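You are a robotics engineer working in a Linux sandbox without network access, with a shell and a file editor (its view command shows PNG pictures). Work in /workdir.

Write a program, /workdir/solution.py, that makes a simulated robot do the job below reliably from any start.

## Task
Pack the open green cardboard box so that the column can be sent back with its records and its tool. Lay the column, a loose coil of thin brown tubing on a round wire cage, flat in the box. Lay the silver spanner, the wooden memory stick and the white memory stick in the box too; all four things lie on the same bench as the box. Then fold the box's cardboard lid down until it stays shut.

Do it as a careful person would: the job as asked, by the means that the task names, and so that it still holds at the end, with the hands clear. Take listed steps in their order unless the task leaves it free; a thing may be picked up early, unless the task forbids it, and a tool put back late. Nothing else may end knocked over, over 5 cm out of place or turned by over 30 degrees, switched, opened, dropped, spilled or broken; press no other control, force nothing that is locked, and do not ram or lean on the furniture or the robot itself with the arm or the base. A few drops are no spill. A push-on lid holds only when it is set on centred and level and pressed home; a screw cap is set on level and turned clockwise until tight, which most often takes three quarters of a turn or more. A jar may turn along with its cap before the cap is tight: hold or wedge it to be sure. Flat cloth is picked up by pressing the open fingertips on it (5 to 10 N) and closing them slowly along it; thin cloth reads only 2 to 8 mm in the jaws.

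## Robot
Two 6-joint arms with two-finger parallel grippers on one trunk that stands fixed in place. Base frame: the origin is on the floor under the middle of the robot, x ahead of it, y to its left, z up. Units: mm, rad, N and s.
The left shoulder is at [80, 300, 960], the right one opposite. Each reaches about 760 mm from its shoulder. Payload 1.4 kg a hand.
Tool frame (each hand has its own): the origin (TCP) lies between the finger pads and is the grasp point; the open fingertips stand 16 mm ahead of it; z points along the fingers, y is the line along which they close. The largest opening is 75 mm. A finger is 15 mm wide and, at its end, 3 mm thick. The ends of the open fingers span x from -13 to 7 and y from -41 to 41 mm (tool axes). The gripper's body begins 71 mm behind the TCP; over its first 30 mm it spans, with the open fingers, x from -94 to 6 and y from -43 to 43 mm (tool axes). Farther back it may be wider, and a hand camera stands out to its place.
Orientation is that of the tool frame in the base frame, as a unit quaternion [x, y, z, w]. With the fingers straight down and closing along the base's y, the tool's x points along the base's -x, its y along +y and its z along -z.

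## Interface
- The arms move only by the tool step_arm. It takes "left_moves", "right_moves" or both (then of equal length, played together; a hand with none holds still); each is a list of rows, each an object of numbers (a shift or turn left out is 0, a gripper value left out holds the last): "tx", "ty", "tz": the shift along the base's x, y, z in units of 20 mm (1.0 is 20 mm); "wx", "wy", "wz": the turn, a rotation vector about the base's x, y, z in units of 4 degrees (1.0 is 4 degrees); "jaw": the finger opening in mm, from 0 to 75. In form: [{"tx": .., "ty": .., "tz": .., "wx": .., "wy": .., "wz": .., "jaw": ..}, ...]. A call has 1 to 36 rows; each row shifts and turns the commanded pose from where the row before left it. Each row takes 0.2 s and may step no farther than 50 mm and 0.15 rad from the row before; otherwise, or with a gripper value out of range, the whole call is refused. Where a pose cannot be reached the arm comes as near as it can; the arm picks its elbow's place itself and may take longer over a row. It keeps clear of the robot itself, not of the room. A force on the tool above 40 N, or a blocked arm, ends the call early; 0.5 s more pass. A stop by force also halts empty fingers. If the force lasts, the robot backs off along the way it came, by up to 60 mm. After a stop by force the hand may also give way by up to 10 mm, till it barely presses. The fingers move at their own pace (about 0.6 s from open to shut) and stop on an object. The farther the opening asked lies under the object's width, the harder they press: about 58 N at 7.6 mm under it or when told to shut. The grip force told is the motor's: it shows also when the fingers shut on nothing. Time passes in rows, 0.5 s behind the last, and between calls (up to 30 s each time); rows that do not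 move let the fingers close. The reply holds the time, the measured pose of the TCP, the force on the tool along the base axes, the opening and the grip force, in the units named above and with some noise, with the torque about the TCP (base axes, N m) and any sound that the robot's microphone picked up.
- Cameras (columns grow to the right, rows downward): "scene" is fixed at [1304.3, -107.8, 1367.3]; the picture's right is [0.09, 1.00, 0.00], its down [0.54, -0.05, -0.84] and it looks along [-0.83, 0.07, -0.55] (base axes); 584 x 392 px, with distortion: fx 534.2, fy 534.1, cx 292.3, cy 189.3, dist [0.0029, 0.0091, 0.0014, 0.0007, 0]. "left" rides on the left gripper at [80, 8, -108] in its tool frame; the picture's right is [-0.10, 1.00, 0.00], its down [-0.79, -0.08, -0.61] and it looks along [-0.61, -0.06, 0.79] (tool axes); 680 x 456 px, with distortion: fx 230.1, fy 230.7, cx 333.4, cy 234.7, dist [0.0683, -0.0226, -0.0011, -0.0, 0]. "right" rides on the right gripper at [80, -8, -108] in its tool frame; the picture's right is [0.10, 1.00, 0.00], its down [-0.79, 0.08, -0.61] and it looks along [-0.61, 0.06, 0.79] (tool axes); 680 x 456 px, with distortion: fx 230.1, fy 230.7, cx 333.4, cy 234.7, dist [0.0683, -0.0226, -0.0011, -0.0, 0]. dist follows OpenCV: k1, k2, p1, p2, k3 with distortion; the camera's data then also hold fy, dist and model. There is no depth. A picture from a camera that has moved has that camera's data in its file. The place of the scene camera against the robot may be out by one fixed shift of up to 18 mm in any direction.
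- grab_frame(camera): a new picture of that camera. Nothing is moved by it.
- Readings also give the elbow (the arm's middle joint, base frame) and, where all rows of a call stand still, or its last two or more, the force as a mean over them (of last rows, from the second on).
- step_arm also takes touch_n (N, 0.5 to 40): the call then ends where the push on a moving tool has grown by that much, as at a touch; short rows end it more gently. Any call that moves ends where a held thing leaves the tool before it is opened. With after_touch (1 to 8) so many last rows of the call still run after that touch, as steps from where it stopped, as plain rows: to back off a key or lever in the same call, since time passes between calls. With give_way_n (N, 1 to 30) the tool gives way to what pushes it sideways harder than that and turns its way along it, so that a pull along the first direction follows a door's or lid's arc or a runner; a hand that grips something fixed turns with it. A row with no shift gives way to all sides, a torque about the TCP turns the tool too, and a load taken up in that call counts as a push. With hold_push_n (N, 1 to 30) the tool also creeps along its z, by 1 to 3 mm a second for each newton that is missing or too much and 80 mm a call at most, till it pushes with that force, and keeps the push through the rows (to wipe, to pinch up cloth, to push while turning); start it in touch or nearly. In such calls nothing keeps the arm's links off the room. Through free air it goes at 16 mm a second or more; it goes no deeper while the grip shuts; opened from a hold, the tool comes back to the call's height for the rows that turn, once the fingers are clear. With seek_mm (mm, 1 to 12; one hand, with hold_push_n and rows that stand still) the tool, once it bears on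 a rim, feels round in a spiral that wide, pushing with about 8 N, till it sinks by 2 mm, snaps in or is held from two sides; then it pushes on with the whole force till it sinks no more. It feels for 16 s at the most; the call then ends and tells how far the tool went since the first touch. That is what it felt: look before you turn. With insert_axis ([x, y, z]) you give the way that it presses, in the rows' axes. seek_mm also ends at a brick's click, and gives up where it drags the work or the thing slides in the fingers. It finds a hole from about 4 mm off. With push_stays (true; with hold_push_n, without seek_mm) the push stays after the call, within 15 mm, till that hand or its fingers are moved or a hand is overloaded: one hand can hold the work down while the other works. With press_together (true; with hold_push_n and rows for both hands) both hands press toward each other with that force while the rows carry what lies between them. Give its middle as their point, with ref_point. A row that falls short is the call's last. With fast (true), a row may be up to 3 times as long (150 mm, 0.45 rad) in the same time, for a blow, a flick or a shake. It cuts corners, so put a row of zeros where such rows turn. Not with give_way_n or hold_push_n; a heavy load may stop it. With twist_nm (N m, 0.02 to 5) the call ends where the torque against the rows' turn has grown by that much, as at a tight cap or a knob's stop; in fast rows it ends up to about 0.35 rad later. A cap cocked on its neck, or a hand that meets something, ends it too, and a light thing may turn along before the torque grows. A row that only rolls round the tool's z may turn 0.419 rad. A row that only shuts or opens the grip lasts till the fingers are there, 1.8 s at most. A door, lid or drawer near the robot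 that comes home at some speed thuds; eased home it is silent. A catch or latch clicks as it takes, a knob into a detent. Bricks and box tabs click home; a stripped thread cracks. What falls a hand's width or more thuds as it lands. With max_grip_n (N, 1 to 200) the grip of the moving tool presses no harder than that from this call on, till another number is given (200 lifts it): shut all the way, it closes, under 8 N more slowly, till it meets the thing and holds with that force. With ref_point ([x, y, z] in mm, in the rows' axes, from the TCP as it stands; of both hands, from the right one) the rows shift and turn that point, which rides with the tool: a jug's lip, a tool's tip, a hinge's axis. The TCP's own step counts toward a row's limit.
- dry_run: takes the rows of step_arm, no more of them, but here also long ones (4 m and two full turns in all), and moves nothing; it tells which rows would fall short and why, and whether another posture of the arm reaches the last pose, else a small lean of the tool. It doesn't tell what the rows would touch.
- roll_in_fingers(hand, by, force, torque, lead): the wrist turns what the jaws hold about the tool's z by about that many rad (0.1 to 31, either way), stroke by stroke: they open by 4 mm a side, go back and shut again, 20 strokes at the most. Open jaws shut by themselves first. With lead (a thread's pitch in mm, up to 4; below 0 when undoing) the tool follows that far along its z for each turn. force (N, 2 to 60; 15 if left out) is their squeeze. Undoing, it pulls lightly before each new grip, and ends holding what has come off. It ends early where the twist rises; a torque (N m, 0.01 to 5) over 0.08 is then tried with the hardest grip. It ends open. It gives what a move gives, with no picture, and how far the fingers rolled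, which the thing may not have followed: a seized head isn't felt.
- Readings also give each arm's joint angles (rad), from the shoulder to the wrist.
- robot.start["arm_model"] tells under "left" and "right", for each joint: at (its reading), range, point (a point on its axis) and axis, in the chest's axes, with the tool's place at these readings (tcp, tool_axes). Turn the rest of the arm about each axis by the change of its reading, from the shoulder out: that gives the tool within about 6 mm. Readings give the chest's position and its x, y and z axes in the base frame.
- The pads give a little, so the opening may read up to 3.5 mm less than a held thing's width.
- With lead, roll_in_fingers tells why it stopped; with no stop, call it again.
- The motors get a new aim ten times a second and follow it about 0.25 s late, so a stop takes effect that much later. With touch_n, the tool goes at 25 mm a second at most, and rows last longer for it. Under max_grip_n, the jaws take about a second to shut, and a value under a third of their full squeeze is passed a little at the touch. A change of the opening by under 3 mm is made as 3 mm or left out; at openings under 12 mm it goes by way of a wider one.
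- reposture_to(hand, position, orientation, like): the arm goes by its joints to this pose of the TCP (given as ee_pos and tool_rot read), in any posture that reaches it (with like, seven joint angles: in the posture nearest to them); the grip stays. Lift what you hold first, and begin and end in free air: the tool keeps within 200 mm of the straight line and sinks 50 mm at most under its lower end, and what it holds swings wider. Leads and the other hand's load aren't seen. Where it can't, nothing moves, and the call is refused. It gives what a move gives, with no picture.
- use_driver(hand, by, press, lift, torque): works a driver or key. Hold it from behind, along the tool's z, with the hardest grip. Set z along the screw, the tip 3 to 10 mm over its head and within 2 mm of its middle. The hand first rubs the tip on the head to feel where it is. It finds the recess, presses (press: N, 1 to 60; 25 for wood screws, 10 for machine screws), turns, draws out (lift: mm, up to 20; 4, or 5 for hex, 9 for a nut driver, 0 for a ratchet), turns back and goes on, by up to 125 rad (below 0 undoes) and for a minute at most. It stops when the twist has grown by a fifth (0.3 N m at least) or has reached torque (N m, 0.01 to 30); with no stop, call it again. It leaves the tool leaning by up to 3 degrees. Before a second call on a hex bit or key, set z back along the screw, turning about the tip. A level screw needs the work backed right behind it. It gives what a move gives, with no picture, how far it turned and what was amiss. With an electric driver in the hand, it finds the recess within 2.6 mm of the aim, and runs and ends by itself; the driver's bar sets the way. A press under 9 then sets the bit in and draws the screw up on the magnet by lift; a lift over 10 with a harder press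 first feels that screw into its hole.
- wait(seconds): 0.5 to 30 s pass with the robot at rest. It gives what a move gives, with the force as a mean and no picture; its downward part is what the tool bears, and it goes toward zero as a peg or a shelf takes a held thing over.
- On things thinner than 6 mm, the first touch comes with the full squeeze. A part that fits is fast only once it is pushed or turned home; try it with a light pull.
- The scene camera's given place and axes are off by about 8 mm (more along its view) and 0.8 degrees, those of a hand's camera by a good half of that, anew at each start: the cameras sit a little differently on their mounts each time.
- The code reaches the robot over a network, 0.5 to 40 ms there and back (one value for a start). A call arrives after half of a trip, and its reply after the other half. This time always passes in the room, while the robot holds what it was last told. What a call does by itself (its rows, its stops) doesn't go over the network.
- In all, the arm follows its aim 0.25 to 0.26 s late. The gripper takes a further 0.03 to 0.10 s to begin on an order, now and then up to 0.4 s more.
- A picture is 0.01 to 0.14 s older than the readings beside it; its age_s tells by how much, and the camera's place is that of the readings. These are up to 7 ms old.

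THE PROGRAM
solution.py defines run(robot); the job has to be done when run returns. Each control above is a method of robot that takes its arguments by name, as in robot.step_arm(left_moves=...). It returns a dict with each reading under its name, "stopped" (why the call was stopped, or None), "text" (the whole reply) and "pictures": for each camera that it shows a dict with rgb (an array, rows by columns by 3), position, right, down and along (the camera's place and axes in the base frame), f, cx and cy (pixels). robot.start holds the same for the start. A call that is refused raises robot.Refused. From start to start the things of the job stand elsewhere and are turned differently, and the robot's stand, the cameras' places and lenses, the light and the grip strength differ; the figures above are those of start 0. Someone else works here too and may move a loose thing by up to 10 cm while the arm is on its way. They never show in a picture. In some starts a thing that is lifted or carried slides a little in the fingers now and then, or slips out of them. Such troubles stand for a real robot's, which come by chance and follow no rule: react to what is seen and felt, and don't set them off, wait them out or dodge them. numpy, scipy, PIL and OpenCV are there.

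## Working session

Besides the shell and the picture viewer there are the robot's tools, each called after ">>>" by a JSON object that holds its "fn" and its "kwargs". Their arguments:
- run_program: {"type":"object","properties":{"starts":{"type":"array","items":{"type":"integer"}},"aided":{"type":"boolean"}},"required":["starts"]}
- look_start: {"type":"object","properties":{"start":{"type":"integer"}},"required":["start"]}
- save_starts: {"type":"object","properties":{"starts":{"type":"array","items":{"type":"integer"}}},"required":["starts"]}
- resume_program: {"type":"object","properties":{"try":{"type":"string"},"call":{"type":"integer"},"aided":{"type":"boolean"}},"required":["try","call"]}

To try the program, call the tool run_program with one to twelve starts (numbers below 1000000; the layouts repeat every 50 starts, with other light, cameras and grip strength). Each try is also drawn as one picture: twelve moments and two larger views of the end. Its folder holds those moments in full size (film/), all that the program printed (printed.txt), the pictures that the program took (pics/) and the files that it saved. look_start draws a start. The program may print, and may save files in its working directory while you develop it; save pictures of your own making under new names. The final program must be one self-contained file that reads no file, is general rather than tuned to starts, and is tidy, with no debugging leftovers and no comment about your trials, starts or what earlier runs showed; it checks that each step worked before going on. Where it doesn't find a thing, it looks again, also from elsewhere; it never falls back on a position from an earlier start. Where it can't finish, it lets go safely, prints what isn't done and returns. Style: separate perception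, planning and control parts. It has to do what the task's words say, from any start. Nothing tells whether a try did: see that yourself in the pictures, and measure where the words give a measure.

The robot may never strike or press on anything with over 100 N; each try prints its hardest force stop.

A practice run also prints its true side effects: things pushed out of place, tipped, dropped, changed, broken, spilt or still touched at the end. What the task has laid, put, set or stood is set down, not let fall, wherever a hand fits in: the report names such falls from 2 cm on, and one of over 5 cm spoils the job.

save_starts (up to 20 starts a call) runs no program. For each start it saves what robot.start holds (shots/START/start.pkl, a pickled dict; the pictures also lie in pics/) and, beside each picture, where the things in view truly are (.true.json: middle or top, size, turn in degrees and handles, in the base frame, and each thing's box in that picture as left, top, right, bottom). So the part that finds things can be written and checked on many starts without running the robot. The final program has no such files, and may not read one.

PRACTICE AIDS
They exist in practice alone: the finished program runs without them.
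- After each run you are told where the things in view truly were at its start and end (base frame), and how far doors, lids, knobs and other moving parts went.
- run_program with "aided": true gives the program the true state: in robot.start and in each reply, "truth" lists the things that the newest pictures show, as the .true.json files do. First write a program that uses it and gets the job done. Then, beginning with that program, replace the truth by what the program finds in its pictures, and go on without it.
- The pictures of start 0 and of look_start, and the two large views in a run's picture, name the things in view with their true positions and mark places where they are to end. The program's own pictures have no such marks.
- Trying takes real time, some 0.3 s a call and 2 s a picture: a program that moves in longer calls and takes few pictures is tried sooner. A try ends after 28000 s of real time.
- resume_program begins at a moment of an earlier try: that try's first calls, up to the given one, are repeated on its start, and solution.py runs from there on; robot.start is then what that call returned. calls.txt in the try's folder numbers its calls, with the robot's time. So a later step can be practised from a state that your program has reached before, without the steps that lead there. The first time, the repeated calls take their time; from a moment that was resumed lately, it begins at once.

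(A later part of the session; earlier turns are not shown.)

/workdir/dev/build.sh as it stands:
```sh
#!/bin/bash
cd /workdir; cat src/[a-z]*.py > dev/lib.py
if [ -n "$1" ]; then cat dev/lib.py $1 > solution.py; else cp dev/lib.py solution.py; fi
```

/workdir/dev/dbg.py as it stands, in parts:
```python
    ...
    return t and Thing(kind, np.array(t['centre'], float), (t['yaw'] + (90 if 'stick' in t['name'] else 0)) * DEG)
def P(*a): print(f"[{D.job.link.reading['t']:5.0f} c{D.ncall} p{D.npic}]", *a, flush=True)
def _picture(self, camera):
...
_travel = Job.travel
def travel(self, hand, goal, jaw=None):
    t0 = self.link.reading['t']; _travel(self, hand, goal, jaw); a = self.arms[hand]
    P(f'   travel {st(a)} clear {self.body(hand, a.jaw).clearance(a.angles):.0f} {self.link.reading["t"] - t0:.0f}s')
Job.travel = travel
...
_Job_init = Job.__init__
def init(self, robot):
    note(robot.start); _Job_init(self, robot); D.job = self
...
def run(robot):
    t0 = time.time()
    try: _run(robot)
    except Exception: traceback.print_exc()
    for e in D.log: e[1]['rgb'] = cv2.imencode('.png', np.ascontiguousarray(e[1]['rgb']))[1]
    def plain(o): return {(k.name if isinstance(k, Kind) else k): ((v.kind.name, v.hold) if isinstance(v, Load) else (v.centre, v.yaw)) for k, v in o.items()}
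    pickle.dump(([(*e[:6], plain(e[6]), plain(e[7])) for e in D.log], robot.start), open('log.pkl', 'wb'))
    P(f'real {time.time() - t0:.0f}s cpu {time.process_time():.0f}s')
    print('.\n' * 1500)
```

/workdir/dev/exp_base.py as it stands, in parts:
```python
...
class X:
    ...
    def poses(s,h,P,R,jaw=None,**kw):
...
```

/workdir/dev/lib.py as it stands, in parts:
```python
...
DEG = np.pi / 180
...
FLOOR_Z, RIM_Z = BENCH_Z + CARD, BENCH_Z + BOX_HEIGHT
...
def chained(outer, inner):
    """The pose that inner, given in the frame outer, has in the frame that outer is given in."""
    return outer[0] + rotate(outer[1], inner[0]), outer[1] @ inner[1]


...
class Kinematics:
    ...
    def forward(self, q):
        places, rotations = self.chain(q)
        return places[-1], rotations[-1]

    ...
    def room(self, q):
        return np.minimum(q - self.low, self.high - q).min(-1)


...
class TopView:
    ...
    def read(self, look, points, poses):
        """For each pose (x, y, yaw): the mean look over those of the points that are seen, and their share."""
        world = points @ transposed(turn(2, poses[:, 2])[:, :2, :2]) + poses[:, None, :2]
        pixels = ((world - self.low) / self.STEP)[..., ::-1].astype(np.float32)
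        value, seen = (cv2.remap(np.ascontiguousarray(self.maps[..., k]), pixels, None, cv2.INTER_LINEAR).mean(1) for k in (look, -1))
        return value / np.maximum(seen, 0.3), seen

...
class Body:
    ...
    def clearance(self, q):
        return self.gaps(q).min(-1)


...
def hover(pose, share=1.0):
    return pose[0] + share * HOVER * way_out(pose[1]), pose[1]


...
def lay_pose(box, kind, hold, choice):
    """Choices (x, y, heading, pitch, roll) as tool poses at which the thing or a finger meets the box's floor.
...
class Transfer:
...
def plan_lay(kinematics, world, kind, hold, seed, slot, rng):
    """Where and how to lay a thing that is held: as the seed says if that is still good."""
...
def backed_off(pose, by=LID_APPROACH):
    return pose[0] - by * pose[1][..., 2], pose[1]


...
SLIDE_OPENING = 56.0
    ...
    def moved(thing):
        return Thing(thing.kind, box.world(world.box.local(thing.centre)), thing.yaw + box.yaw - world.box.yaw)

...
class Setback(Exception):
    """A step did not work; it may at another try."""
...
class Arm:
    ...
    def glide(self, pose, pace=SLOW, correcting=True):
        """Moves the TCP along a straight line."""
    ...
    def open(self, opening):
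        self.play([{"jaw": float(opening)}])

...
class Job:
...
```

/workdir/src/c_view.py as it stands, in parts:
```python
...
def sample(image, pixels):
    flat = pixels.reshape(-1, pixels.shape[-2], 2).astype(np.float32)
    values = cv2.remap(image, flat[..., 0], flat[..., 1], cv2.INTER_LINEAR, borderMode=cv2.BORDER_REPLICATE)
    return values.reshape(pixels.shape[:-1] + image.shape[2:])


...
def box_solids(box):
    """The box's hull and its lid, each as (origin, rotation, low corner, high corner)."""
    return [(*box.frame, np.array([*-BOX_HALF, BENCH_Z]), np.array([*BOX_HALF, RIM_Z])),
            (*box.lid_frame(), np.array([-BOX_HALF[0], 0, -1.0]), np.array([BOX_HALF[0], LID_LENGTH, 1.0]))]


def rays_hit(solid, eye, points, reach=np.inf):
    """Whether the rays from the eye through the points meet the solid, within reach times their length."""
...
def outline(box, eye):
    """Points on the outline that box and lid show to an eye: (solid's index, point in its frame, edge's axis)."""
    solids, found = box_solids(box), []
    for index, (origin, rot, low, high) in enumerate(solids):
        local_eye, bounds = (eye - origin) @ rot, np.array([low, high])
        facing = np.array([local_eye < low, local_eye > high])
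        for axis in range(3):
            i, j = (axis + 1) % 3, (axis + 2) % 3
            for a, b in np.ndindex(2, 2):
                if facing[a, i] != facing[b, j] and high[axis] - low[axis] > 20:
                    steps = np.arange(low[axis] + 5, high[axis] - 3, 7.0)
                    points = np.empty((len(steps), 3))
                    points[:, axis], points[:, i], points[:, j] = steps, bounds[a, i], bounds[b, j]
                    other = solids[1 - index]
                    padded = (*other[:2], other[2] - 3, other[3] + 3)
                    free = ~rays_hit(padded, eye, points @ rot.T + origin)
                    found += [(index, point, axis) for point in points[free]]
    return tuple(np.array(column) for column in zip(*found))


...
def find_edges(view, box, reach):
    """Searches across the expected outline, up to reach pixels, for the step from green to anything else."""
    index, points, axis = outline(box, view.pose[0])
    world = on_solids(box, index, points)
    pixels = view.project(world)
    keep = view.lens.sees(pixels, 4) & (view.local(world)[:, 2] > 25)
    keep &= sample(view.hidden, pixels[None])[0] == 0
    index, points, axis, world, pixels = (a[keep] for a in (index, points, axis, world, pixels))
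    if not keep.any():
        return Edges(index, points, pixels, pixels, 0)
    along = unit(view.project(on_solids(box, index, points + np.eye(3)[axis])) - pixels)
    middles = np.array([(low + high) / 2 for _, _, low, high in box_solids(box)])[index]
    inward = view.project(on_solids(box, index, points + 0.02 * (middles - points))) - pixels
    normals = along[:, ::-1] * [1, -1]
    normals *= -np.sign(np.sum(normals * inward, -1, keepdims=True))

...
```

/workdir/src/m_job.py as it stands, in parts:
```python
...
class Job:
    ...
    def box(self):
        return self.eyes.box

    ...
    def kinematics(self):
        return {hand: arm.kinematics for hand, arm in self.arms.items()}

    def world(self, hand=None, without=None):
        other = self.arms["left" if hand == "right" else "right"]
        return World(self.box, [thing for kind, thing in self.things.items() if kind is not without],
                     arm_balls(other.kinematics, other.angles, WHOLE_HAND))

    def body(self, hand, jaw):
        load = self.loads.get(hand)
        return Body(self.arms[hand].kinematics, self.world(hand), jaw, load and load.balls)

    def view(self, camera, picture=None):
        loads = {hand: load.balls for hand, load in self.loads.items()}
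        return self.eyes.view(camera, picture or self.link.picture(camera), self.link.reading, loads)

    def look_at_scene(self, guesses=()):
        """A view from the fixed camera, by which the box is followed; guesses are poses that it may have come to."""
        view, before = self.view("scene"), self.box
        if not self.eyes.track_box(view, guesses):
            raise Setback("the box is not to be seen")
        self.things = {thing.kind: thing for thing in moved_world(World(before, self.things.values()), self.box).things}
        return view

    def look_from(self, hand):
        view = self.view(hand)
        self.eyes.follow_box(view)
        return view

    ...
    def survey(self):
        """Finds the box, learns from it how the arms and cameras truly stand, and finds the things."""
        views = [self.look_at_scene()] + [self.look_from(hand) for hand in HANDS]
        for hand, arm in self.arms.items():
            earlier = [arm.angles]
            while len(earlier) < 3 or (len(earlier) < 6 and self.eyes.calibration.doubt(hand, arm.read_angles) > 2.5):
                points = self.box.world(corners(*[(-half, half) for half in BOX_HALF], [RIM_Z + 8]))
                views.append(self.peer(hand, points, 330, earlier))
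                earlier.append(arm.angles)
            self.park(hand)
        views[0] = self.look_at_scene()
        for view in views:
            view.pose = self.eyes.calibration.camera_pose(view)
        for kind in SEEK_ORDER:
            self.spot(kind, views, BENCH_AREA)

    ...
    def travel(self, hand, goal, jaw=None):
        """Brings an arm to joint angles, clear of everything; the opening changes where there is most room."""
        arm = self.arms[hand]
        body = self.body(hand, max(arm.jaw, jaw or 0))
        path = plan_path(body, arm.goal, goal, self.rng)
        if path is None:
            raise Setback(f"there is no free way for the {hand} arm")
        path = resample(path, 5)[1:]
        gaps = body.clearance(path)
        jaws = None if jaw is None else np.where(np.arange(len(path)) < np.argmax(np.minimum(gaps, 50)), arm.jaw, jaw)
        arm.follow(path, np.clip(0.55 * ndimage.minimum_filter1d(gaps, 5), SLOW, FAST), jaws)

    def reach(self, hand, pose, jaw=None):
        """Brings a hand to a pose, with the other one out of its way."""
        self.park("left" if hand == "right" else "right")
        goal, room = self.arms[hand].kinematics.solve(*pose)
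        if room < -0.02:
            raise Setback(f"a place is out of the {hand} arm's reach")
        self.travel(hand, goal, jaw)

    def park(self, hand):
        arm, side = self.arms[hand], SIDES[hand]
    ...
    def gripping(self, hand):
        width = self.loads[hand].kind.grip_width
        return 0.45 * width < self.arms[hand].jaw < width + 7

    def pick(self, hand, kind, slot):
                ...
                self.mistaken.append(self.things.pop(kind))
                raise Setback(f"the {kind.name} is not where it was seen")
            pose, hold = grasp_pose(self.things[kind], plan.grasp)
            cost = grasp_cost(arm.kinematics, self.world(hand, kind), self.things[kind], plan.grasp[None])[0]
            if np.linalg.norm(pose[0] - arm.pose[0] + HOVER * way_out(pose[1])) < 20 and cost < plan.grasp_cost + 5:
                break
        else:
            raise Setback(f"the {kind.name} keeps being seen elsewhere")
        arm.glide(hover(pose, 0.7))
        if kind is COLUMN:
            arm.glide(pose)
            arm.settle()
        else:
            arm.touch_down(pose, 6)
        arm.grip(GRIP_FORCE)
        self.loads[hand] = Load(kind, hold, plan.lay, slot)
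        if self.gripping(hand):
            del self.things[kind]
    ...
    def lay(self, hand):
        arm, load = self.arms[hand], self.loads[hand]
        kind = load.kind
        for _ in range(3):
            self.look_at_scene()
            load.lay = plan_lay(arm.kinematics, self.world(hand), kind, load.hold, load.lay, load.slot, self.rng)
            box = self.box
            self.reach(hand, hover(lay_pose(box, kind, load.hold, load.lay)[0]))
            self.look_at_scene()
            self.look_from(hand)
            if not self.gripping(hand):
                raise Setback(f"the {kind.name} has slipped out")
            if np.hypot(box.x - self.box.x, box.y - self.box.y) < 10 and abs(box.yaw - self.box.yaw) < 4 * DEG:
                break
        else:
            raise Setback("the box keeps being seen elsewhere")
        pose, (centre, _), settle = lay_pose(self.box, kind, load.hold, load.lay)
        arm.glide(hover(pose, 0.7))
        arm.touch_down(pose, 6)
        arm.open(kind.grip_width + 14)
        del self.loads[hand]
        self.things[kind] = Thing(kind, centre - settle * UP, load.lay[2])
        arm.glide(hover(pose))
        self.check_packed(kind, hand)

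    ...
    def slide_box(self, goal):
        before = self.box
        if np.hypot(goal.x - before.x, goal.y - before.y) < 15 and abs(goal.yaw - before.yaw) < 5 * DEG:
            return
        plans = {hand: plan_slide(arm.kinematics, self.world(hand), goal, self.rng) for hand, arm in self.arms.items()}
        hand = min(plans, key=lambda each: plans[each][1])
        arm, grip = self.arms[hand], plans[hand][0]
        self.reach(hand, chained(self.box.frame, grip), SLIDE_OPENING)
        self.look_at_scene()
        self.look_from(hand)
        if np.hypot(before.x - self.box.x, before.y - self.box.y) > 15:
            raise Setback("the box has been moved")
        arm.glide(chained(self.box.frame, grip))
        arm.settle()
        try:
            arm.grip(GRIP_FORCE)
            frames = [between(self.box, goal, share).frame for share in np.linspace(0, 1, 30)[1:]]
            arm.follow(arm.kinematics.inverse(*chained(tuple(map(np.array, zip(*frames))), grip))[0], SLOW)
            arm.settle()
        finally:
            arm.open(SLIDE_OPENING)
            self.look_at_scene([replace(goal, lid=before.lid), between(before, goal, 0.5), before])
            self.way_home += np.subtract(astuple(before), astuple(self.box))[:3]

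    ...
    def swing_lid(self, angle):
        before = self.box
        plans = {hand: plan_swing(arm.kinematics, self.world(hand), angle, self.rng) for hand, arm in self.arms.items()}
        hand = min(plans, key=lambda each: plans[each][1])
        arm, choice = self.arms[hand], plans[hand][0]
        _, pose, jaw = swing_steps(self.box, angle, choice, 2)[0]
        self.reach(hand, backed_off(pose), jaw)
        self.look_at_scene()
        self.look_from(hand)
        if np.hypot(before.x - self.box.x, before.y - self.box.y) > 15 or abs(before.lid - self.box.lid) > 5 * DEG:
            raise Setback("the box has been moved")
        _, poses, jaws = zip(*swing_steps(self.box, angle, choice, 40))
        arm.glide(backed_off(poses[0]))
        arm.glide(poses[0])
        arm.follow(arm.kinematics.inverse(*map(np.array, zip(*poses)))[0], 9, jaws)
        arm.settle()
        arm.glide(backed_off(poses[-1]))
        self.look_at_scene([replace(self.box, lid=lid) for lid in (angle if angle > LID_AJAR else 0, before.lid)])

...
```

>>> {"fn": "run_program", "kwargs": {"starts": [0], "aided": true}}

```text
start 0: the program ran to its end; ended at 73 s after 45 calls; force stops 0; side effects: column is still touched; picture: runs/010_start0/film.png
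truly, at the start (base frame, mm): capillary column middle [661.0, 278.0, 767.0], turned 115.0 degrees; column box top [600.0, -25.0, 753.0], turned -22.0 degrees; wooden memory stick middle [510.0, -304.0, 755.0], turned 107.0 degrees; white memory stick middle [516.0, -450.0, 754.0], turned -115.0 degrees; 10 mm spanner middle [618.0, -279.0, 753.0], turned 57.0 degrees; column box lid middle [633.0, 57.0, 955.0], turned to 79.9 degrees (shut 0.0, open 100.0); column box middle [600.0, -25.0, 799.0], turned -22.0 degrees
truly, at the end (base frame, mm): capillary column middle [637.0, -34.0, 807.0], turned 65.0 degrees; column box top [600.0, -25.0, 753.0], turned -22.0 degrees; wooden memory stick middle [510.0, -304.0, 755.0], turned 107.0 degrees; white memory stick middle [516.0, -450.0, 754.0], turned -115.0 degrees; 10 mm spanner middle [618.0, -279.0, 753.0], turned 57.0 degrees; column box lid middle [633.0, 58.0, 955.0], turned to 80.0 degrees (shut 0.0, open 100.0); column box middle [600.0, -25.0, 799.0], turned -22.0 degrees; vial cap middle [854.0, -150.0, 782.0], turned -90.0 degrees; sample vial middle [854.0, -150.0, 768.0], turned -90.0 degrees; vial cap middle [854.0, -193.0, 782.0], turned -90.0 degrees; sample vial middle [854.0, -193.0, 768.0], turned -90.0 degrees; vial cap middle [854.0, -250.0, 782.0], turned -90.0 degrees; sample vial middle [854.0, -250.0, 768.0], turned -90.0 degrees; preparation rack middle [890.0, -200.0, 761.0], turned -90.0 degrees; headspace cap middle [855.0, -310.0, 821.0], turned -90.0 degrees; headspace vial middle [855.0, -310.0, 787.0], turned -90.0 degrees
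truly, parts that move: column box lid turns from 0 (shut) to 100 (open) degrees: 79.9 at the start, 79.9 to 80 on the way, 80 at the end

.
.
.
.
.
.
.
.
.
.
.
.
.
.
.
.
.
.
.
.
.
.
.
.
.
.
.
.
.
.
.
.
.
.
.
.
.
.
.
.
.
.
.
.
.
.
.
.
.
.
.
.
.
.
.
.
.
.
.
.
.
.
.
.
.
.
.
.
.
.
.
.
.
.
.
.
.
.
.
.
.
.
.
.
.
.
.
.
.
.
.
.
.
.
.
.
.
.
.
.
.
.
.
.
.
.
.
.
.
.
.
.
.
.
.
.
.
.
.
.
.
.
.
.
.
.
.
.
.
.
.
.
.
.
.
.
.
.
.
.
.
.
.
.
.
.
.
.
.
.
.
.
.
.
.
.
.
.
.
.
.
.
.
.
.
.
.
.
.
.
.
.
.
.
.
.
.
.
.
.
.
.
.
.
.
.
.
.
.
.
.
.
.
.
.
.
.
.
.
.
.
.
.
.
.
.
.
.
.
.
.
.
.
.
.
.
.
.
.
.
.
.
.
.
.
.
.
.
.
.
.
.
.
.
.
.
.
.
.
.
.
.
.
.
.
.
.
.
.
.
.
.
.
.
.
.
.
.
.
.
.
.
.
.
.
.
.
.
.
.
.
.
.
.
.
.
.
.
.
.
.
.
.
.
.
.
.
.
.
.
.
.
.
.
.
.
.
.
.
.
.
.
.
.
.
.
.
.
.
.
.
.
.
.
.
.
.
.
.
.
.
.
.
.
.
.
.
.
.
.
.
.
.
.
.
.
.
.
.
.
.
.
.
.
.
.
.
.
.
.
.
.
.
.
.
.
.
.
.
.
.
.
.
.
.
.
.
.
.
.
.
.
.
.
.
.
.
.
.
.
.
.
.
.
.
.
.
.
.
.
.
.
.
.
.
.
.
.
.
.
.
.
.
.
.
.
.
.
.
.
.
.
.
.
.
.
.
.
.
.
.
.
.
.
.
.
.
.
.
.
.
.
.
.
.
.
.
.
.
.
.
.
.
.
.
.
.
.
.
.
.
.
.
.
.
.
.
.
.
.
.
.
.
.
.
.
.
.
.
.
.
.
.
.
.
.
.
.
.
.
.
.
.
.
.
.
.
.
.
.
.
.
.
.
.
.
.
.
.
.
.
.
.
.
.
.
.
.
.
.
.
.
.
.
.
.
.
.
.
.
.
.
.
.
.
.
.
.
.
.
.
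.
.
.
.
.
.
.
.
.
.
.
.
.
.
.
.
.
.
.
.
.
.
.
.
.
.
.
.
.
.
.
.
.
.
.
.
.
.
.
.
.
.
.
.
.
.
.
.
.
.
.
.
.
.
.
.
.
.
.
.
.
.
.
.
.
.
.
.
.
.
.
.
.
.
.
.
.
.
.
.
.
.
.
.
.
.
.
.
.
.
.
.
.
.
.
.
.
.
.
.
.
.
.
.
.
.
.
.
.
.
.
.
.
.
.
.
.
.
.
.
.
.
.
.
.
.
.
.
.
.
.
.
.
.
.
.
.
.
.
.
.
.
.
.
.
.
.
.
.
.
.
.
.
.
.
.
.
.
.
.
.
.
.
.
.
.
.
.
.
.
.
.
.
.
.
.
.
.
.
.
.
.
.
.
.
.
.
.
.
.
.
.
.
.
.
.
.
.
.
.
.
.
.
.
.
.
.
.
.
.
.
.
.
.
.
.
.
.
.
.
.
.
.
.
.
.
.
.
.
.
.
.
.
.
.
.
.
.
.
.
.
.
.
.
.
.
.
.
.
.
.
.
.
.
.
.
.
.
.
.
.
.
.
.
.
.
.
.
.
.
.
.
.
.
.
.
.
.
.
.
.
.
.
.
.
.
.
.
.
.
.
.
.
.
.
.
.
.
.
.
.
.
.
.
.
.
.
.
.
.
.
.
.
.
.
.
.
.
.
.
.
.
.
.
.
.
.
.
.
.
.
.
.
.
.
.
.
.
.
.
.
.
.
.
.
.
.
.
.
.
.
.
.
.
.
.
.
.
.
.
.
.
.
.
.
.
.
.
.
.
.
.
.
.
.
.
.
.
.
.
.
.
.
.
.
.
.
.
.
.
.
.
.
.
.
.
.
.
.
.
.
.
.
.
.
.
.
.
.
.
.
.
.
.
.
.
.
.
.
.
.
.
.
.
.
.
.
.
.
.
.
.
.
.
.
.
.
.
.
.
.
.
.
.
.
.
.
.
.
.
.
.
.
.
.
.
.
.
.
.
.
.
.
.
.
.
.
.
.
.
.
.
.
.
.
.
.
.
.
.
.
.
.
.
.
.
.
.
.
.
.
.
.
.
.
.
.
.
.
.
.
.
.
.
.
.
.
.
.
.
.
.
.
.
.
.
.
.
.
.
.
.
.
.
.
.
.
.
.
.
.
.
.
.
.
.
.
.
.
.
.
.
.
.
.
.
.
.
.
.
.
.
.
.
.
.
.
.
.
.
.
.
.
.
.
.
.
.
.
.
.
.
.
.
.
.
.
.
.
.
.
.
.
.
.
.
.
.
.
.
.
.
.
.
.
.
.
.
.
.
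.
.
.
.
.
.
.
.
.
.
.
.
.
.
.
.
.
.
.
.
.
.
.
.
.
.
.
.
.
.
.
.
.
.
.
.
.
.
.
.
.
.
.
.
.
.
.
.
.
.
.
.
.
.
.
.
.
.
.
.
.
.
.
.
.
.
.
.
.
.
.
.
.
.
.
.
.
.
.
.
.
.
.
.
.
.
.
.
.
.
.
.
.
.
.
.
.
.
.
.
.
.
.
.
.
.
.
.
.
.
.
.
.
.
.
.
.
.
```

```bash
cd /workdir; python - <<'E'
s=open('dev/dbg.py').read()
s=s.replace("    print('.\\n' * 1500)\n","")
s=s.replace("*a, flush=True)","*a, file=open('trace.txt', 'a'))")
s=s.replace("except Exception: traceback.print_exc()","except Exception: P(traceback.format_exc()); print('CRASH', traceback.format_exc()[-300:])")
s=s.replace("def init(self, robot):","_persist = Job.persist\n_sb = Setback.__init__\nSetback.__init__ = lambda self, m: (P('SETBACK', m), _sb(self, m))[1]\ndef init(self, robot):")
open('dev/dbg.py','w').write(s)
E
dev/build.sh dev/dbg.py; grep -v '^\.$' runs/010_start0/printed.txt | tail -n +23 | cut -c1-230
```

```text
[   26 c20 p14]    fit left ok  n101 0.98 s8 err [-0.3 -2.5  0.1  0.4] off [-0.   0.1  0.5 -0.4 -0.4  1.1] doubt 2.3
[   26 c21 p15]    fit right ok  n131 0.92 s6 err [-0.3 -2.9  0.1  0.5] off [-0.2 -0.4  0.1 -0.5 -1.8 -1.7] doubt 2.2
[   26 c21 p15]    spot column ['s', 'l', 'r'] 0.66 [664.5 274.8] err [ 4.5 -0.5] yaw -0
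[   26 c21 p15]    spot wooden memory stick ['s', 'l', 'r'] 0.61 [ 509.8 -312. ] err [-0.5 -5. ] yaw 3
[   26 c21 p15]    spot spanner ['s', 'l', 'r'] 0.69 [ 618.8 -287.1] err [ 0.6 -5.2] yaw 1
[   26 c21 p15]    spot white memory stick ['s', 'l', 'r'] 0.77 [ 515.4 -458.2] err [-1.3 -5.2] yaw -1
[   26 c21 p15]    plan_stage left (0.5, 1) 11
[   26 c21 p15] slide_box [599.7 -27.9 -21.9  80.4]
[   26 c21 p15] pick left column (0.5, 1)
[   26 c21 p15]    plan_transfer 2+3 grasp [-15.6  41.9   0.2] -0.41 lay [49.5  3. ] [-63.7  -0.4   1.3]
[   46 c22 p15]    travel left p [637.1 205.5 807.7] miss [-0.5  0.1 -0.6] F [-10.5, 2.2, 1.6] jaw 51.9 clear 27 21s
[   46 c24 p17]    fit left ok  n44 1.00 s2 err [-0.1 -2.6  0.1  0.5] off [-0.  -0.1  0.5 -0.2 -0.5  1. ] doubt 1.7
[   46 c24 p17]    spot column ['l'] 0.73 [658.9 277.3] err [-1.7  1.9] yaw -0
[   54 c32 p17]    settle left p [642.2 205.4 771.3] miss [ 3.2 -0.6  2.3] F [2.4, 0.0, 2.2] jaw 51.9
[   55 c33 p17]    grip left p [638.6 206.2 768.6] miss [-0.4  0.2 -0.4] F [-1.9, 0.3, 3.2] jaw 21.9
[   58 c35 p17] lay left
[   58 c36 p18]    plan_lay [49.5  3. ] [-63.7  -0.4   1.3]
[   73 c43 p18]    travel left p [576.5 -68.2 808.4] miss [-0.7  1.3 -3.2] F [-3.5, 1.6, -0.1] jaw 19.5 clear 12 16s
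Traceback (most recent call last):
  File "solution.py", line 2009, in run
    try: _run(robot)
         ~~~~^^^^^^^
  File "solution.py", line 1920, in run
    job.run()
    ~~~~~~~^^
  File "solution.py", line 1621, in run
    self.persist(self.pack, kind)
    ~~~~~~~~~~~~^^^^^^^^^^^^^^^^^
  File "solution.py", line 1630, in persist
    return step(*arguments)
  File "solution.py", line 1975, in g
    r = f(self, *a, **k)
  File "solution.py", line 1774, in pack
    self.lay(*self.loads)
    ~~~~~~~~^^^^^^^^^^^^^
  File "solution.py", line 1975, in g
    r = f(self, *a, **k)
  File "solution.py", line 1822, in lay
    self.look_from(hand)
    ~~~~~~~~~~~~~~^^^^^^
  File "solution.py", line 1670, in look_from
    self.eyes.follow_box(view)
    ~~~~~~~~~~~~~~~~~~~~^^^^^^
  File "solution.py", line 806, in follow_box
    return self.settle(view, self.calibration.fit_box(view))
                             ~~~~~~~~~~~~~~~~~~~~~~~~^^^^^^
  File "solution.py", line 570, in fit_box
    return self.fit(view.camera, mean, cov, measure, (20, 10, 5, 3) if view.camera == "scene" else (45, 30, 15, 8, 4, 3))
           ~~~~~~~~^^^^^^^^^^^^^^^^^^^^^^^^^^^^^^^^^^^^^^^^^^^^^^^^^^^^^^^^^^^^^^^^^^^^^^^^^^^^^^^^^^^^^^^^^^^^^^^^^^^^^^
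  File "solution.py", line 546, in fit
    misses, expected = measure(state, reach)
                       ~~~~~~~^^^^^^^^^^^^^^
  File "solution.py", line 567, in measure
    edges = find_edges(view, Box(*state[self.BOX]), reach)
  File "solution.py", line 396, in find_edges
    index, points, axis = outline(box, view.pose[0])
    ^^^^^^^^^^^^^^^^^^^
ValueError: not enough values to unpack (expected 3, got 0)
[   73 c45 p20] real 109s cpu 21s
```

```bash
cd /workdir; python - <<'E'
s=open('src/c_view.py').read()
s=s.replace('''    solids, found = box_solids(box), []
    for index, (origin, rot, low, high) in enumerate(solids):''','''    solids, found = box_solids(box), [np.empty((0, 5))]
    for index, (origin, rot, low, high) in enumerate(solids):''')
s=s.replace('''                    points = np.empty((len(steps), 3))
                    points[:, axis], points[:, i], points[:, j] = steps, bounds[a, i], bounds[b, j]
''','''                    rows = np.tile([0.0, 0, 0, index, axis], (len(steps), 1))
                    rows[:, axis], rows[:, i], rows[:, j] = steps, bounds[a, i], bounds[b, j]
''')
s=s.replace('''                    free = ~rays_hit(padded, eye, points @ rot.T + origin)
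                    found += [(index, point, axis) for point in points[free]]
    return tuple(np.array(column) for column in zip(*found))
''','''                    found.append(rows[~rays_hit(padded, eye, rows[:, :3] @ rot.T + origin)])
    rows = np.vstack(found)
    return rows[:, 3].astype(int), rows[:, :3], rows[:, 4].astype(int)
''')
s=s.replace('''    keep &= sample(view.hidden, pixels[None])[0] == 0
''','''    keep[keep] = view.hidden[tuple(pixels[keep].astype(int).T[::-1])] == 0
''')
open('src/c_view.py','w').write(s)
s=open('src/m_job.py').read()
s=s.replace('''    def travel(self, hand, goal, jaw=None):
        """Brings an arm to joint angles, clear of everything; the opening changes where there is most room."""
''','''    def travel(self, hand, goal, jaw=None, halt=False):
        """Brings an arm to joint angles, or with halt to the last roomy place before them. The opening changes on the way."""
''')
s=s.replace('''        gaps = body.clearance(path)
''','''        gaps = body.clearance(path)
        if halt:
            roomy = (gaps >= min(gaps.max(), 28)) & (arm.kinematics.forward(path)[0][:, 2] > RIM_Z - 10)
            path, gaps = (values[:np.flatnonzero(roomy).max(initial=0) + 1] for values in (path, gaps))
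''')
s=s.replace('''    def reach(self, hand, pose, jaw=None):''','''    def reach(self, hand, pose, jaw=None, halt=False):''')
s=s.replace('''        self.travel(hand, goal, jaw)

    def park''','''        self.travel(hand, goal, jaw, halt)

    def approach(self, hand, pose, jaw=None):
        """Brings a hand near to a pose at the box and looks from there; makes sure that the box has not been moved."""
        before = self.box
        self.reach(hand, pose, jaw, halt=True)
        self.look_at_scene()
        self.look_from(hand)
        if np.any(np.abs(np.subtract(astuple(before), astuple(self.box))) > [12, 12, 4 * DEG, 5 * DEG]):
            raise Setback("the box has been moved")

    def park''')
a=s.index("        for _ in range(3):\n            self.look_at_scene()\n            load.lay");b=s.index("        arm.glide(hover(pose, 0.7))\n        arm.touch_down")
s=s[:a]+'''        self.look_at_scene()
        load.lay = plan_lay(arm.kinematics, self.world(hand), kind, load.hold, load.lay, load.slot, self.rng)
        self.approach(hand, hover(lay_pose(self.box, kind, load.hold, load.lay)[0]))
        pose, (centre, _), settle = lay_pose(self.box, kind, load.hold, load.lay)
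        self.reach(hand, hover(pose))
        if not self.gripping(hand):
            raise Setback(f"the {kind.name} has slipped out")
'''+s[b+len("        arm.glide(hover(pose, 0.7))\n"):]
s=s.replace('''        self.reach(hand, chained(self.box.frame, grip), SLIDE_OPENING)
        self.look_at_scene()
        self.look_from(hand)
        if np.hypot(before.x - self.box.x, before.y - self.box.y) > 15:
            raise Setback("the box has been moved")
        arm.glide(chained(self.box.frame, grip))
''','''        self.approach(hand, chained(self.box.frame, grip), SLIDE_OPENING)
        self.reach(hand, chained(self.box.frame, grip), SLIDE_OPENING)
''')
s=s.replace('''        self.reach(hand, backed_off(pose), jaw)
        self.look_at_scene()
        self.look_from(hand)
        if np.hypot(before.x - self.box.x, before.y - self.box.y) > 15 or abs(before.lid - self.box.lid) > 5 * DEG:
            raise Setback("the box has been moved")
''','''        self.approach(hand, backed_off(pose), jaw)
''')
s=s.replace("        arm.glide(backed_off(poses[0]))\n","        self.reach(hand, backed_off(poses[0]), jaw)\n")
open('src/m_job.py','w').write(s)
s=open('dev/dbg.py').read()
s=s.replace("def travel(self, hand, goal, jaw=None):","def travel(self, hand, goal, jaw=None, halt=False):").replace("_travel(self, hand, goal, jaw)","_travel(self, hand, goal, jaw, halt)")
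open('dev/dbg.py','w').write(s)
E
dev/build.sh dev/dbg.py; cat dev/feas6.out | tail -n +11
```

```text
10 522, -20,  87:  | W [-20,20,55] l 0+5 | [-40,20,110] r 1+7 | r 0+2 | r 1+1 back 56  52s
11 578,  -4, -99:  | l 0+5 | r 1+2 | r 2+2 | r 0+2  14s
12 557,  28,   3:  | W l 1+1 | r 1+2 | r 3+3 | r 1+5  18s
13 613,  43,  82:  | W [-20,0,20] l 1+11 | [-110,0,-15] r 1+5 | r 2+2 | r 0+1 back 2  50s
14 572, -31,  81:  | W [0,0,20] l 0+9 | [-90,10,-15] r 3+3 | r 1+2 | r 0+1 back 0  61s
15 596,  44, 173:  | l 1+4 | [-50,-60,35] r 1+2 | r 1+2 | r 2+1 back 0  39s
16 591,-100,-134:  | [-100,60,-55] l 1+1 | W r 4+3 | r 1+2 | r 0+1 back 0  27s
17 538,  69,  88:  | W [-50,0,35] l 0+2 | [-50,0,-20] r 1+1 | r 1+2 | r 0+1 back 0  58s
18 579, 100, 176:  | l 1+1 | [-90,0,35] r 1+2 | r 2+3 | r 0+4 back 0  42s
19 559, -25, 102:  | W l 0+8 | [-70,0,-35] r 1+2 | r 1+2 | r 0+1 back 13  53s
20 546, -14, 101:  | W l 0+8 | [-60,20,-35] r 0+2 | r 1+2 | r 0+1 back 8  44s
21 666,  -7,-173:  | [-90,30,-20] l 1+2 | [-140,0,15] r 1+2 | r 5+2 | r 3+2 back 0  34s
22 530, 100, -90:  | l 0+2 | r 14+4 | r 8+18 | r 0+1  10s
23 599,  33,-169:  | l 0+8 | W r 1+7 | r 4+3 | r 0+10  24s
24 630, 159,  96:  | W [-110,-20,55] l 1+1 | [-140,-20,0] r 4+21 | r 3+8 | r 2+11 back 2  49s
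25 548, -47, -84:  | l 0+6 | r 2+3 | r 6+2 | r 0+1  7s
26 472, -81, -29:  | l 0+6 | r 2+2 | r 0+2 | r 1+3  7s
27 536,  55, -86:  | l 0+3 | r 1+2 | r 1+3 | r 1+3  6s
28 502, 135,   6:  | l 0+8 | r 1+3 | r 2+3 | r 0+8  17s
29 515, -10, -36:  | l 1+2 | r 2+2 | r 2+3 | r 0+1  7s
30 529, -10, -74:  | l 0+2 | r 2+3 | l 1+2 | r 1+7  8s
31 607,  -2, 110:  | W l 0+8 | [-90,0,-35] r 1+4 | r 1+3 | r 1+5 back 9  50s
32 588,  25,  20:  | [-50,60,-35] l 1+3 | r 1+4 | l 1+2 | r 1+3 back 0  33s
```

>>> {"fn": "run_program", "kwargs": {"starts": [0], "aided": true}}

```text
start 0: the program ran to its end; ended at 224 s after 179 calls; force stops 0; side effects: none; picture: runs/011_start0/film.png
truly, at the start (base frame, mm): capillary column middle [661.0, 278.0, 767.0], turned 115.0 degrees; column box top [600.0, -25.0, 753.0], turned -22.0 degrees; wooden memory stick middle [510.0, -304.0, 755.0], turned 107.0 degrees; white memory stick middle [516.0, -450.0, 754.0], turned -115.0 degrees; 10 mm spanner middle [618.0, -279.0, 753.0], turned 57.0 degrees; column box lid middle [633.0, 57.0, 955.0], turned to 79.9 degrees (shut 0.0, open 100.0); column box middle [600.0, -25.0, 799.0], turned -22.0 degrees
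truly, at the end (base frame, mm): capillary column middle [643.0, -51.0, 771.0], turned 115.0 degrees; column box top [599.0, -25.0, 753.0], turned -22.0 degrees; wooden memory stick middle [502.0, 3.0, 759.0], turned 58.0 degrees; white memory stick middle [516.0, -450.0, 754.0], turned -115.0 degrees; 10 mm spanner middle [545.0, -17.0, 757.0], turned 60.0 degrees; column box lid middle [632.0, 57.0, 955.0], turned to 79.7 degrees (shut 0.0, open 100.0)
truly, parts that move: column box lid turns from 0 (shut) to 100 (open) degrees: 79.9 at the start, 79.7 to 79.9 on the way, 79.7 at the end; space key slides from 0 (shut) to 3 (open) mm: -0 at the start, -0 to -0 on the way, -0 at the end; second alt key slides from 0 (shut) to 3 (open) mm: -0 at the start, -0 to -0 on the way, -0 at the end; sys key slides from 0 (shut) to 3 (open) mm: -0 at the start, -0 to -0 on the way, -0 at the end; alt key slides from 0 (shut) to 3 (open) mm: -0 at the start, -0 to -0 on the way, -0 at the end; menu key slides from 0 (shut) to 3 (open) mm: -0 at the start, -0 to -0 on the way, -0 at the end; fn key slides from 0 (shut) to 3 (open) mm: -0 at the start, -0 to -0 on the way, -0 at the end; second ctrl key slides from 0 (shut) to 3 (open) mm: -0 at the start, -0 to -0 on the way, -0 at the end
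Setback: the white memory stick is not where it was seen
Setback: the white memory stick is not where it was seen
Setback: the white memory stick is not where it was seen
Setback: the white memory stick is not where it was seen
Setback: a place is out of the left arm's reach
Setback: a place is out of the left arm's reach
Not finished, as a place is out of the left arm's reach: the white memory stick is not in the box; the lid is not shut
```

```bash
cd /workdir; tail -n +34 runs/011_start0/trace.txt | cut -c1-200 | head -110
```

```text
[   46 c24 p17]    fit left ok  n36 0.97 s2 err [ 0.2 -2.7  0.   0.5] off [ 0.1  0.   0.5 -0.3 -0.4  1. ] doubt 1.9
[   46 c24 p17]    spot column ['l'] 0.81 [742.6 256.9] err [-0.4  2.4] yaw -0
[   46 c24 p17]    plan_transfer 2+3 grasp [25.8 46.4 -0.1] 0.96 lay [45.2 -3.1] [26.9 -1.6 -1.5]
[   50 c25 p17]    travel left p [703.5 317.8 806.9] miss [ 0.3 -2.3 -1.3] F [-7.7, 0.1, 1.2] jaw 51.9 clear 24 4s
[   50 c27 p19]    fit left BAD n0 0.00 s0 err [ 0.2 -2.7  0.1  0.5] off [ 0.   0.   0.5 -0.3 -0.4  1. ] doubt 2.3
[   50 c27 p19]    spot column ['l'] 0.70 [739.  259.5] err [-3.9  5. ] yaw -0
[   54 c31 p19]    settle left p [707.3 326.9 769.7] miss [0.5 0.8 0.7] F [-16.0, -0.6, 3.0] jaw 51.9
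[   56 c32 p19]    grip left p [709.8 326.6 770.9] miss [3.  0.5 1.9] F [-1.9, -0.9, 1.9] jaw 21.6
[   58 c34 p19] lay left
[   58 c35 p20]    plan_lay [45.2 -3.1] [26.9 -1.6 -1.5]
[   69 c37 p20]    travel left p [626.4 -26.1 912.1] miss [ 0.  -1.1  3.5] F [2.2, -3.0, -0.3] jaw 21.3 clear 28 11s
[   69 c39 p22]    fit left BAD n22 0.46 s7 err [ 0.2 -2.8  0.   0.6] off [ 0.   0.   0.5 -0.3 -0.4  1. ] doubt 2.4
[   76 c45 p22]    travel left p [598.3  15.9 809.2] miss [-1.7  1.  -3.2] F [-7.9, 6.8, 0.5] jaw 21.3 clear 12 7s
[   79 c47 p22]    settle left p [605.7  19.2 779.4] miss [-0.4  1.4 -0.7] F [-6.0, 2.3, 0.4] jaw 21.3
[   81 c49 p22]    touch_down left p [612.5  14.9 778.8] miss [ 5.1 -3.5 11.6] F [-1.6, 0.4, 3.5] jaw 21.3
[   82 c50 p22]    open left p [612.3  14.5 778.8] miss [ 4.9 -3.9 11.6] F [3.6, -2.8, -0.6] jaw 34.2
[   85 c54 p23]    fit left BAD n0 0.00 s0 err [ 0.2 -2.8  0.   0.6] off [ 0.   0.   0.5 -0.3 -0.4  1. ] doubt 2.3
[   85 c54 p23]    spot column ['l'] 0.50 [649.8 -52.2] err [5.6 1.6] yaw -0
[   85 c54 p23] pack spanner
[   85 c56 p25]    fit left BAD n0 0.00 s0 err [ 0.2 -2.9  0.   0.5] off [ 0.   0.   0.5 -0.3 -0.4  1. ] doubt 2.3
[   85 c57 p26]    fit right ok  n103 0.94 s3 err [ 0.2 -3.1  0.   0.5] off [-0.3 -0.3  0.2 -0.6 -1.8 -1.7] doubt 2.1
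[   85 c57 p26]    spot wooden memory stick ['s', 'l', 'r'] 0.66 [ 508.  -310.7] err [-2.3 -3.5] yaw -0
[   85 c57 p26]    spot spanner ['s', 'l', 'r'] 0.73 [ 619.5 -286.3] err [ 1.1 -4.2] yaw 1
[   85 c57 p26]    spot white memory stick ['s', 'l', 'r'] 0.77 [ 516. -458.] err [-0.5 -4.9] yaw -2
[   85 c57 p26]    plan_stage right None 6
[   85 c57 p26] slide_box [600.2 -28.1 -22.   80.4]
[   85 c57 p26] pick right spanner None
[   85 c57 p26]    plan_transfer 3+2 grasp [55.1 19.1 -2.4] -0.84 lay [-57.9 -19.7] [59.2  1.6  0.4]
[  102 c63 p26]    travel left p [339.5 450.2 970.5] miss [-0.5  0.2  0.5] F [-0.6, -0.4, -1.2] jaw 75.0 clear 105 16s
[  105 c64 p26]    travel right p [ 601.7 -310.7  806.3] miss [-0.3  1.7 -0.9] F [-5.4, -0.8, -0.1] jaw 36.0 clear 36 4s
[  105 c66 p28]    fit right ok  n92 0.99 s7 err [ 0.1 -2.6  0.1  0.5] off [-0.4  0.2  0.3 -1.1 -1.9 -1.9] doubt 1.5
[  105 c66 p28]    spot spanner ['r'] 0.78 [ 616.6 -284.8] err [-2.2 -3.2] yaw 2
[  109 c69 p28]    settle right p [ 601.  -309.4  774.2] miss [-0.1 -0.5 -0.2] F [-0.6, 0.0, 1.4] jaw 36.0
[  111 c71 p28]    touch_down right p [ 599.9 -309.   769.2] miss [-1.7 -0.5  7.8] F [-7.4, -0.5, 4.6] jaw 36.0
[  112 c72 p28]    grip right p [ 598.1 -307.1  768.8] miss [-3.5  1.3  7.4] F [5.8, -0.3, 4.5] jaw 10.5
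[  115 c74 p28] lay right
[  115 c75 p29]    plan_lay [-57.9 -19.7] [59.2  1.6  0.4]
[  122 c78 p29]    travel right p [554.3 -47.2 846.3] miss [-0.8 -0.8 -0.2] F [4.4, 2.1, 0.9] jaw 10.5 clear 28 7s
[  122 c80 p31]    fit right ok  n59 0.84 s10 err [ 0.  -2.3  0.1  0.5] off [-0.5  0.5  0.5 -1.5 -2.  -2.1] doubt 1.3
[  124 c82 p31]    travel right p [522.8 -50.5 811.6] miss [-0.5  0.  -1.5] F [3.0, 0.9, 0.7] jaw 10.5 clear 11 3s
[  127 c85 p31]    settle right p [525.6 -48.4 780.1] miss [ 1.  -0.1 -0.1] F [3.0, 2.3, 1.1] jaw 10.5
[  129 c87 p31]    touch_down right p [527.9 -46.4 773. ] miss [3.  1.5 5.7] F [1.6, 1.2, 2.7] jaw 10.5
[  130 c88 p31]    open right p [529.7 -46.4 773. ] miss [4.8 1.5 5.8] F [-1.9, -2.0, 3.0] jaw 24.3
[  133 c92 p32]    fit right ok  n87 0.92 s8 err [ 0.9 -2.1  0.1  0.4] off [-0.6  0.6  0.6 -1.6 -2.  -2.1] doubt 1.0
[  133 c92 p32]    spot spanner ['r'] 0.05 None 
[  133 c92 p32] peer right 240
[  137 c93 p32]    travel right p [538.4 -17.5 911.5] miss [-1.4  0.9 -2.2] F [11.5, 5.1, 1.1] jaw 75.0 clear 62 4s
[  137 c95 p34]    fit right ok  n69 0.91 s6 err [ 1.1 -2.4  0.   0.6] off [-0.5  0.8  0.6 -1.7 -1.9 -2.2] doubt 1.0
[  137 c95 p34]    spot spanner ['r'] 0.44 [550.  -18.6] err [3.9 0.8] yaw 0
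[  137 c95 p34] pack wooden memory stick
[  137 c97 p36]    fit left ok  n78 0.95 s1 err [ 0.8 -2.3  0.   0.6] off [ 0.1  0.1  0.6 -0.4 -0.4  1. ] doubt 2.2
[  137 c98 p37]    fit right ok  n69 0.91 s3 err [ 0.9 -2.6 -0.1  0.7] off [-0.5  0.8  0.6 -1.8 -1.9 -2.2] doubt 1.0
[  137 c98 p37]    spot wooden memory stick ['s', 'l', 'r'] 0.71 [ 526.1 -306.1] err [15.4  0.4] yaw -180
[  137 c98 p37]    spot white memory stick ['s', 'l', 'r'] 0.72 [ 515.2 -459.1] err [-1.3 -6.6] yaw 2
[  137 c98 p37]    plan_stage right None 3
[  137 c98 p37] slide_box [599.9 -27.6 -22.1  80.4]
[  137 c98 p37] pick right wooden memory stick None
[  137 c98 p37]    plan_transfer 0+2 grasp [16.3  6.4 -0.9] 0.08 lay [-102.9  -16.5] [-24.5  -0.2   6.3]
[  144 c99 p37]    travel right p [ 521.6 -305.4  808.6] miss [0.  1.7 1.9] F [-0.2, 0.6, 1.2] jaw 45.0 clear 39 7s
[  144 c101 p39]    fit right BAD n23 1.00 s2 err [ 0.8 -2.5 -0.   0.7] off [-0.5  0.8  0.5 -1.7 -1.9 -2.2] doubt 1.3
[  144 c101 p39]    spot wooden memory stick ['r'] 0.98 [ 508.  -310.1] err [-2.8 -3.6] yaw 0
[  152 c109 p39]    settle right p [ 508.8 -309.3  768.8] miss [-1.5 -0.3 -5. ] F [5.1, 0.3, -1.0] jaw 45.0
[  154 c111 p39]    touch_down right p [ 512.  -309.   767.9] miss [1.2 0.1 7.1] F [2.2, 0.7, 1.3] jaw 45.0
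[  155 c112 p39]    grip right p [ 512.1 -308.9  767.9] miss [1.3 0.2 7.1] F [0.2, -0.4, 0.6] jaw 20.1
[  158 c114 p39] lay right
[  158 c115 p40]    plan_lay [-102.    -8.2] [148.1   0.2  -7.9]
[  162 c116 p40]    travel right p [532.1 -28.9 844.1] miss [0.3 1.2 4.2] F [-11.5, -6.1, -1.1] jaw 20.1 clear 45 4s
[  162 c118 p42]    fit right BAD n17 0.89 s2 err [ 0.6 -2.5  0.   0.7] off [-0.5  0.8  0.5 -1.7 -1.9 -2.2] doubt 1.1
[  164 c120 p42]    travel right p [501.9  -1.2 810. ] miss [ 0.1 -0.8 -1. ] F [-5.7, -4.3, 1.1] jaw 20.1 clear 11 2s
[  167 c123 p42]    settle right p [503.8   0.9 779.5] miss [0.6 0.8 1.4] F [0.3, -0.5, 2.3] jaw 20.1
[  169 c125 p42]    touch_down right p [502.   -0.  773.4] miss [-1.7 -0.3  8.2] F [-1.6, -0.9, 3.4] jaw 20.1
[  171 c126 p42]    open right p [501.7  -0.5 774.4] miss [-2.  -0.8  9.3] F [-3.8, -1.6, 1.0] jaw 35.1
[  174 c130 p43]    fit right ok  n66 1.00 s17 err [ 0.2 -1.6  0.1  0.6] off [-0.6  0.8  0.6 -1.7 -1.9 -2.2] doubt 1.0
[  174 c130 p43]    spot wooden memory stick ['r'] 0.06 None 
[  174 c130 p43] peer right 240
[  177 c131 p43]    travel right p [525.2 -13.9 930.7] miss [-1.6 -0.7 -3.2] F [2.1, -0.1, -0.8] jaw 75.0 clear 66 3s
[  177 c133 p45]    fit right ok  n83 0.71 s15 err [ 0.7 -2.3  0.   0.2] off [-0.5  0.9  0.7 -1.8 -1.8 -2.2] doubt 0.9
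[  177 c133 p45]    spot wooden memory stick ['r'] 0.59 [504.4   2.1] err [1.7 1.5] yaw -1
[  177 c133 p45] pack white memory stick
[  177 c135 p47]    fit left ok  n80 0.95 s1 err [ 0.6 -2.3  0.   0.6] off [ 0.1  0.1  0.6 -0.4 -0.3  1. ] doubt 2.2
[  177 c136 p48]    fit right ok  n88 0.75 s8 err [ 0.9 -2.6 -0.   0.2] off [-0.5  0.9  0.7 -1.8 -1.8 -2.2] doubt 1.0
[  177 c136 p48]    spot white memory stick ['s', 'l', 'r'] 0.74 [ 515.  -459.5] err [-1.6 -6.9] yaw 1
[  177 c136 p48]    plan_stage right None 6
[  177 c136 p48] slide_box [599.9 -27.6 -22.   79.9]
[  177 c136 p48] pick right white memory stick None
[  177 c136 p48]    plan_transfer 3+3 grasp [-23.8  38.1   0.6] -0.15 lay [49.   6.9] [ 2.6 -0.2  5.7]
[  184 c137 p48]    travel right p [ 497.8 -450.8  806.7] miss [-0.8  1.6  0.8] F [6.2, -1.7, -2.4] jaw 42.0 clear 38 7s
[  184 c139 p50]    fit right BAD n6 0.86 s1 err [ 0.8 -2.5  0.   0.6] off [-0.5  1.   0.7 -1.8 -1.8 -2.2] doubt 1.8
[  184 c139 p50]    spot white memory stick ['r'] 0.33 None 
[  184 c139 p50] SETBACK the white memory stick is not where it was seen
[  184 c139 p50] recover
[  186 c140 p50]    open left p [338.5 450.7 971.6] miss [-1.6  0.7  1.7] F [1.6, -0.3, 0.0] jaw 75.0
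[  186 c141 p50]    open right p [ 497.6 -451.3  807. ] miss [-1.   1.1  1.1] F [3.8, -1.2, -1.9] jaw 42.0
[  189 c142 p50]    travel right p [ 340.7 -450.4  971.8] miss [ 0.7 -0.3  1.8] F [-0.1, 1.1, -2.9] jaw 75.0 clear 113 3s
[  189 c142 p50] pack white memory stick
[  189 c144 p52]    fit left ok  n99 0.97 s2 err [ 0.5 -2.5  0.1  0.5] off [ 0.1  0.2  0.7 -0.5 -0.3  1. ] doubt 2.0
[  189 c145 p53]    fit right ok  n134 0.95 s4 err [ 0.6 -2.9  0.1  0.5] off [-0.5  0.9  0.7 -1.8 -1.8 -2.3] doubt 1.8
[  189 c145 p53]    spot white memory stick ['s', 'l', 'r'] 0.47 [424.7 417.1] err [-92.8 870.1] yaw -110
[  189 c145 p53]    plan_stage left None 4
[  189 c145 p53] slide_box [599.6 -27.9 -21.9  80.2]
[  189 c145 p53] pick left white memory stick None
[  189 c145 p53]    plan_transfer 1+3 grasp [45.4 12.3  0.8] 0.33 lay [-96.7  39.8] [150.2   0.8 -11.7]
[  195 c146 p53]    travel left p [423.2 415.6 804.4] miss [-0.9 -0.4 -2.7] F [-1.6, -0.2, 1.5] jaw 42.0 clear 34 6s
[  195 c148 p55]    fit left BAD n0 0.00 s0 err [ 0.6 -2.7  0.1  0.6] off [ 0.1  0.2  0.7 -0.6 -0.3  1. ] doubt 1.9
[  195 c148 p55]    spot white memory stick ['l'] 0.35 None 
[  195 c148 p55] SETBACK the white memory stick is not where it was seen
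[  195 c148 p55] recover
[  196 c149 p55]    open left p [423.4 414.9 804.2] miss [-0.7 -1.1 -2.9] F [-0.7, 0.0, 0.0] jaw 42.0
[  200 c150 p55]    travel left p [340.5 450.7 971.4] miss [0.5 0.7 1.4] F [-2.2, -1.1, -2.9] jaw 74.7 clear 107 3s
[  200 c151 p55]    open right p [ 340.9 -450.5  972.4] miss [ 0.8 -0.5  2.5] F [1.8, 1.0, -0.6] jaw 75.0
```

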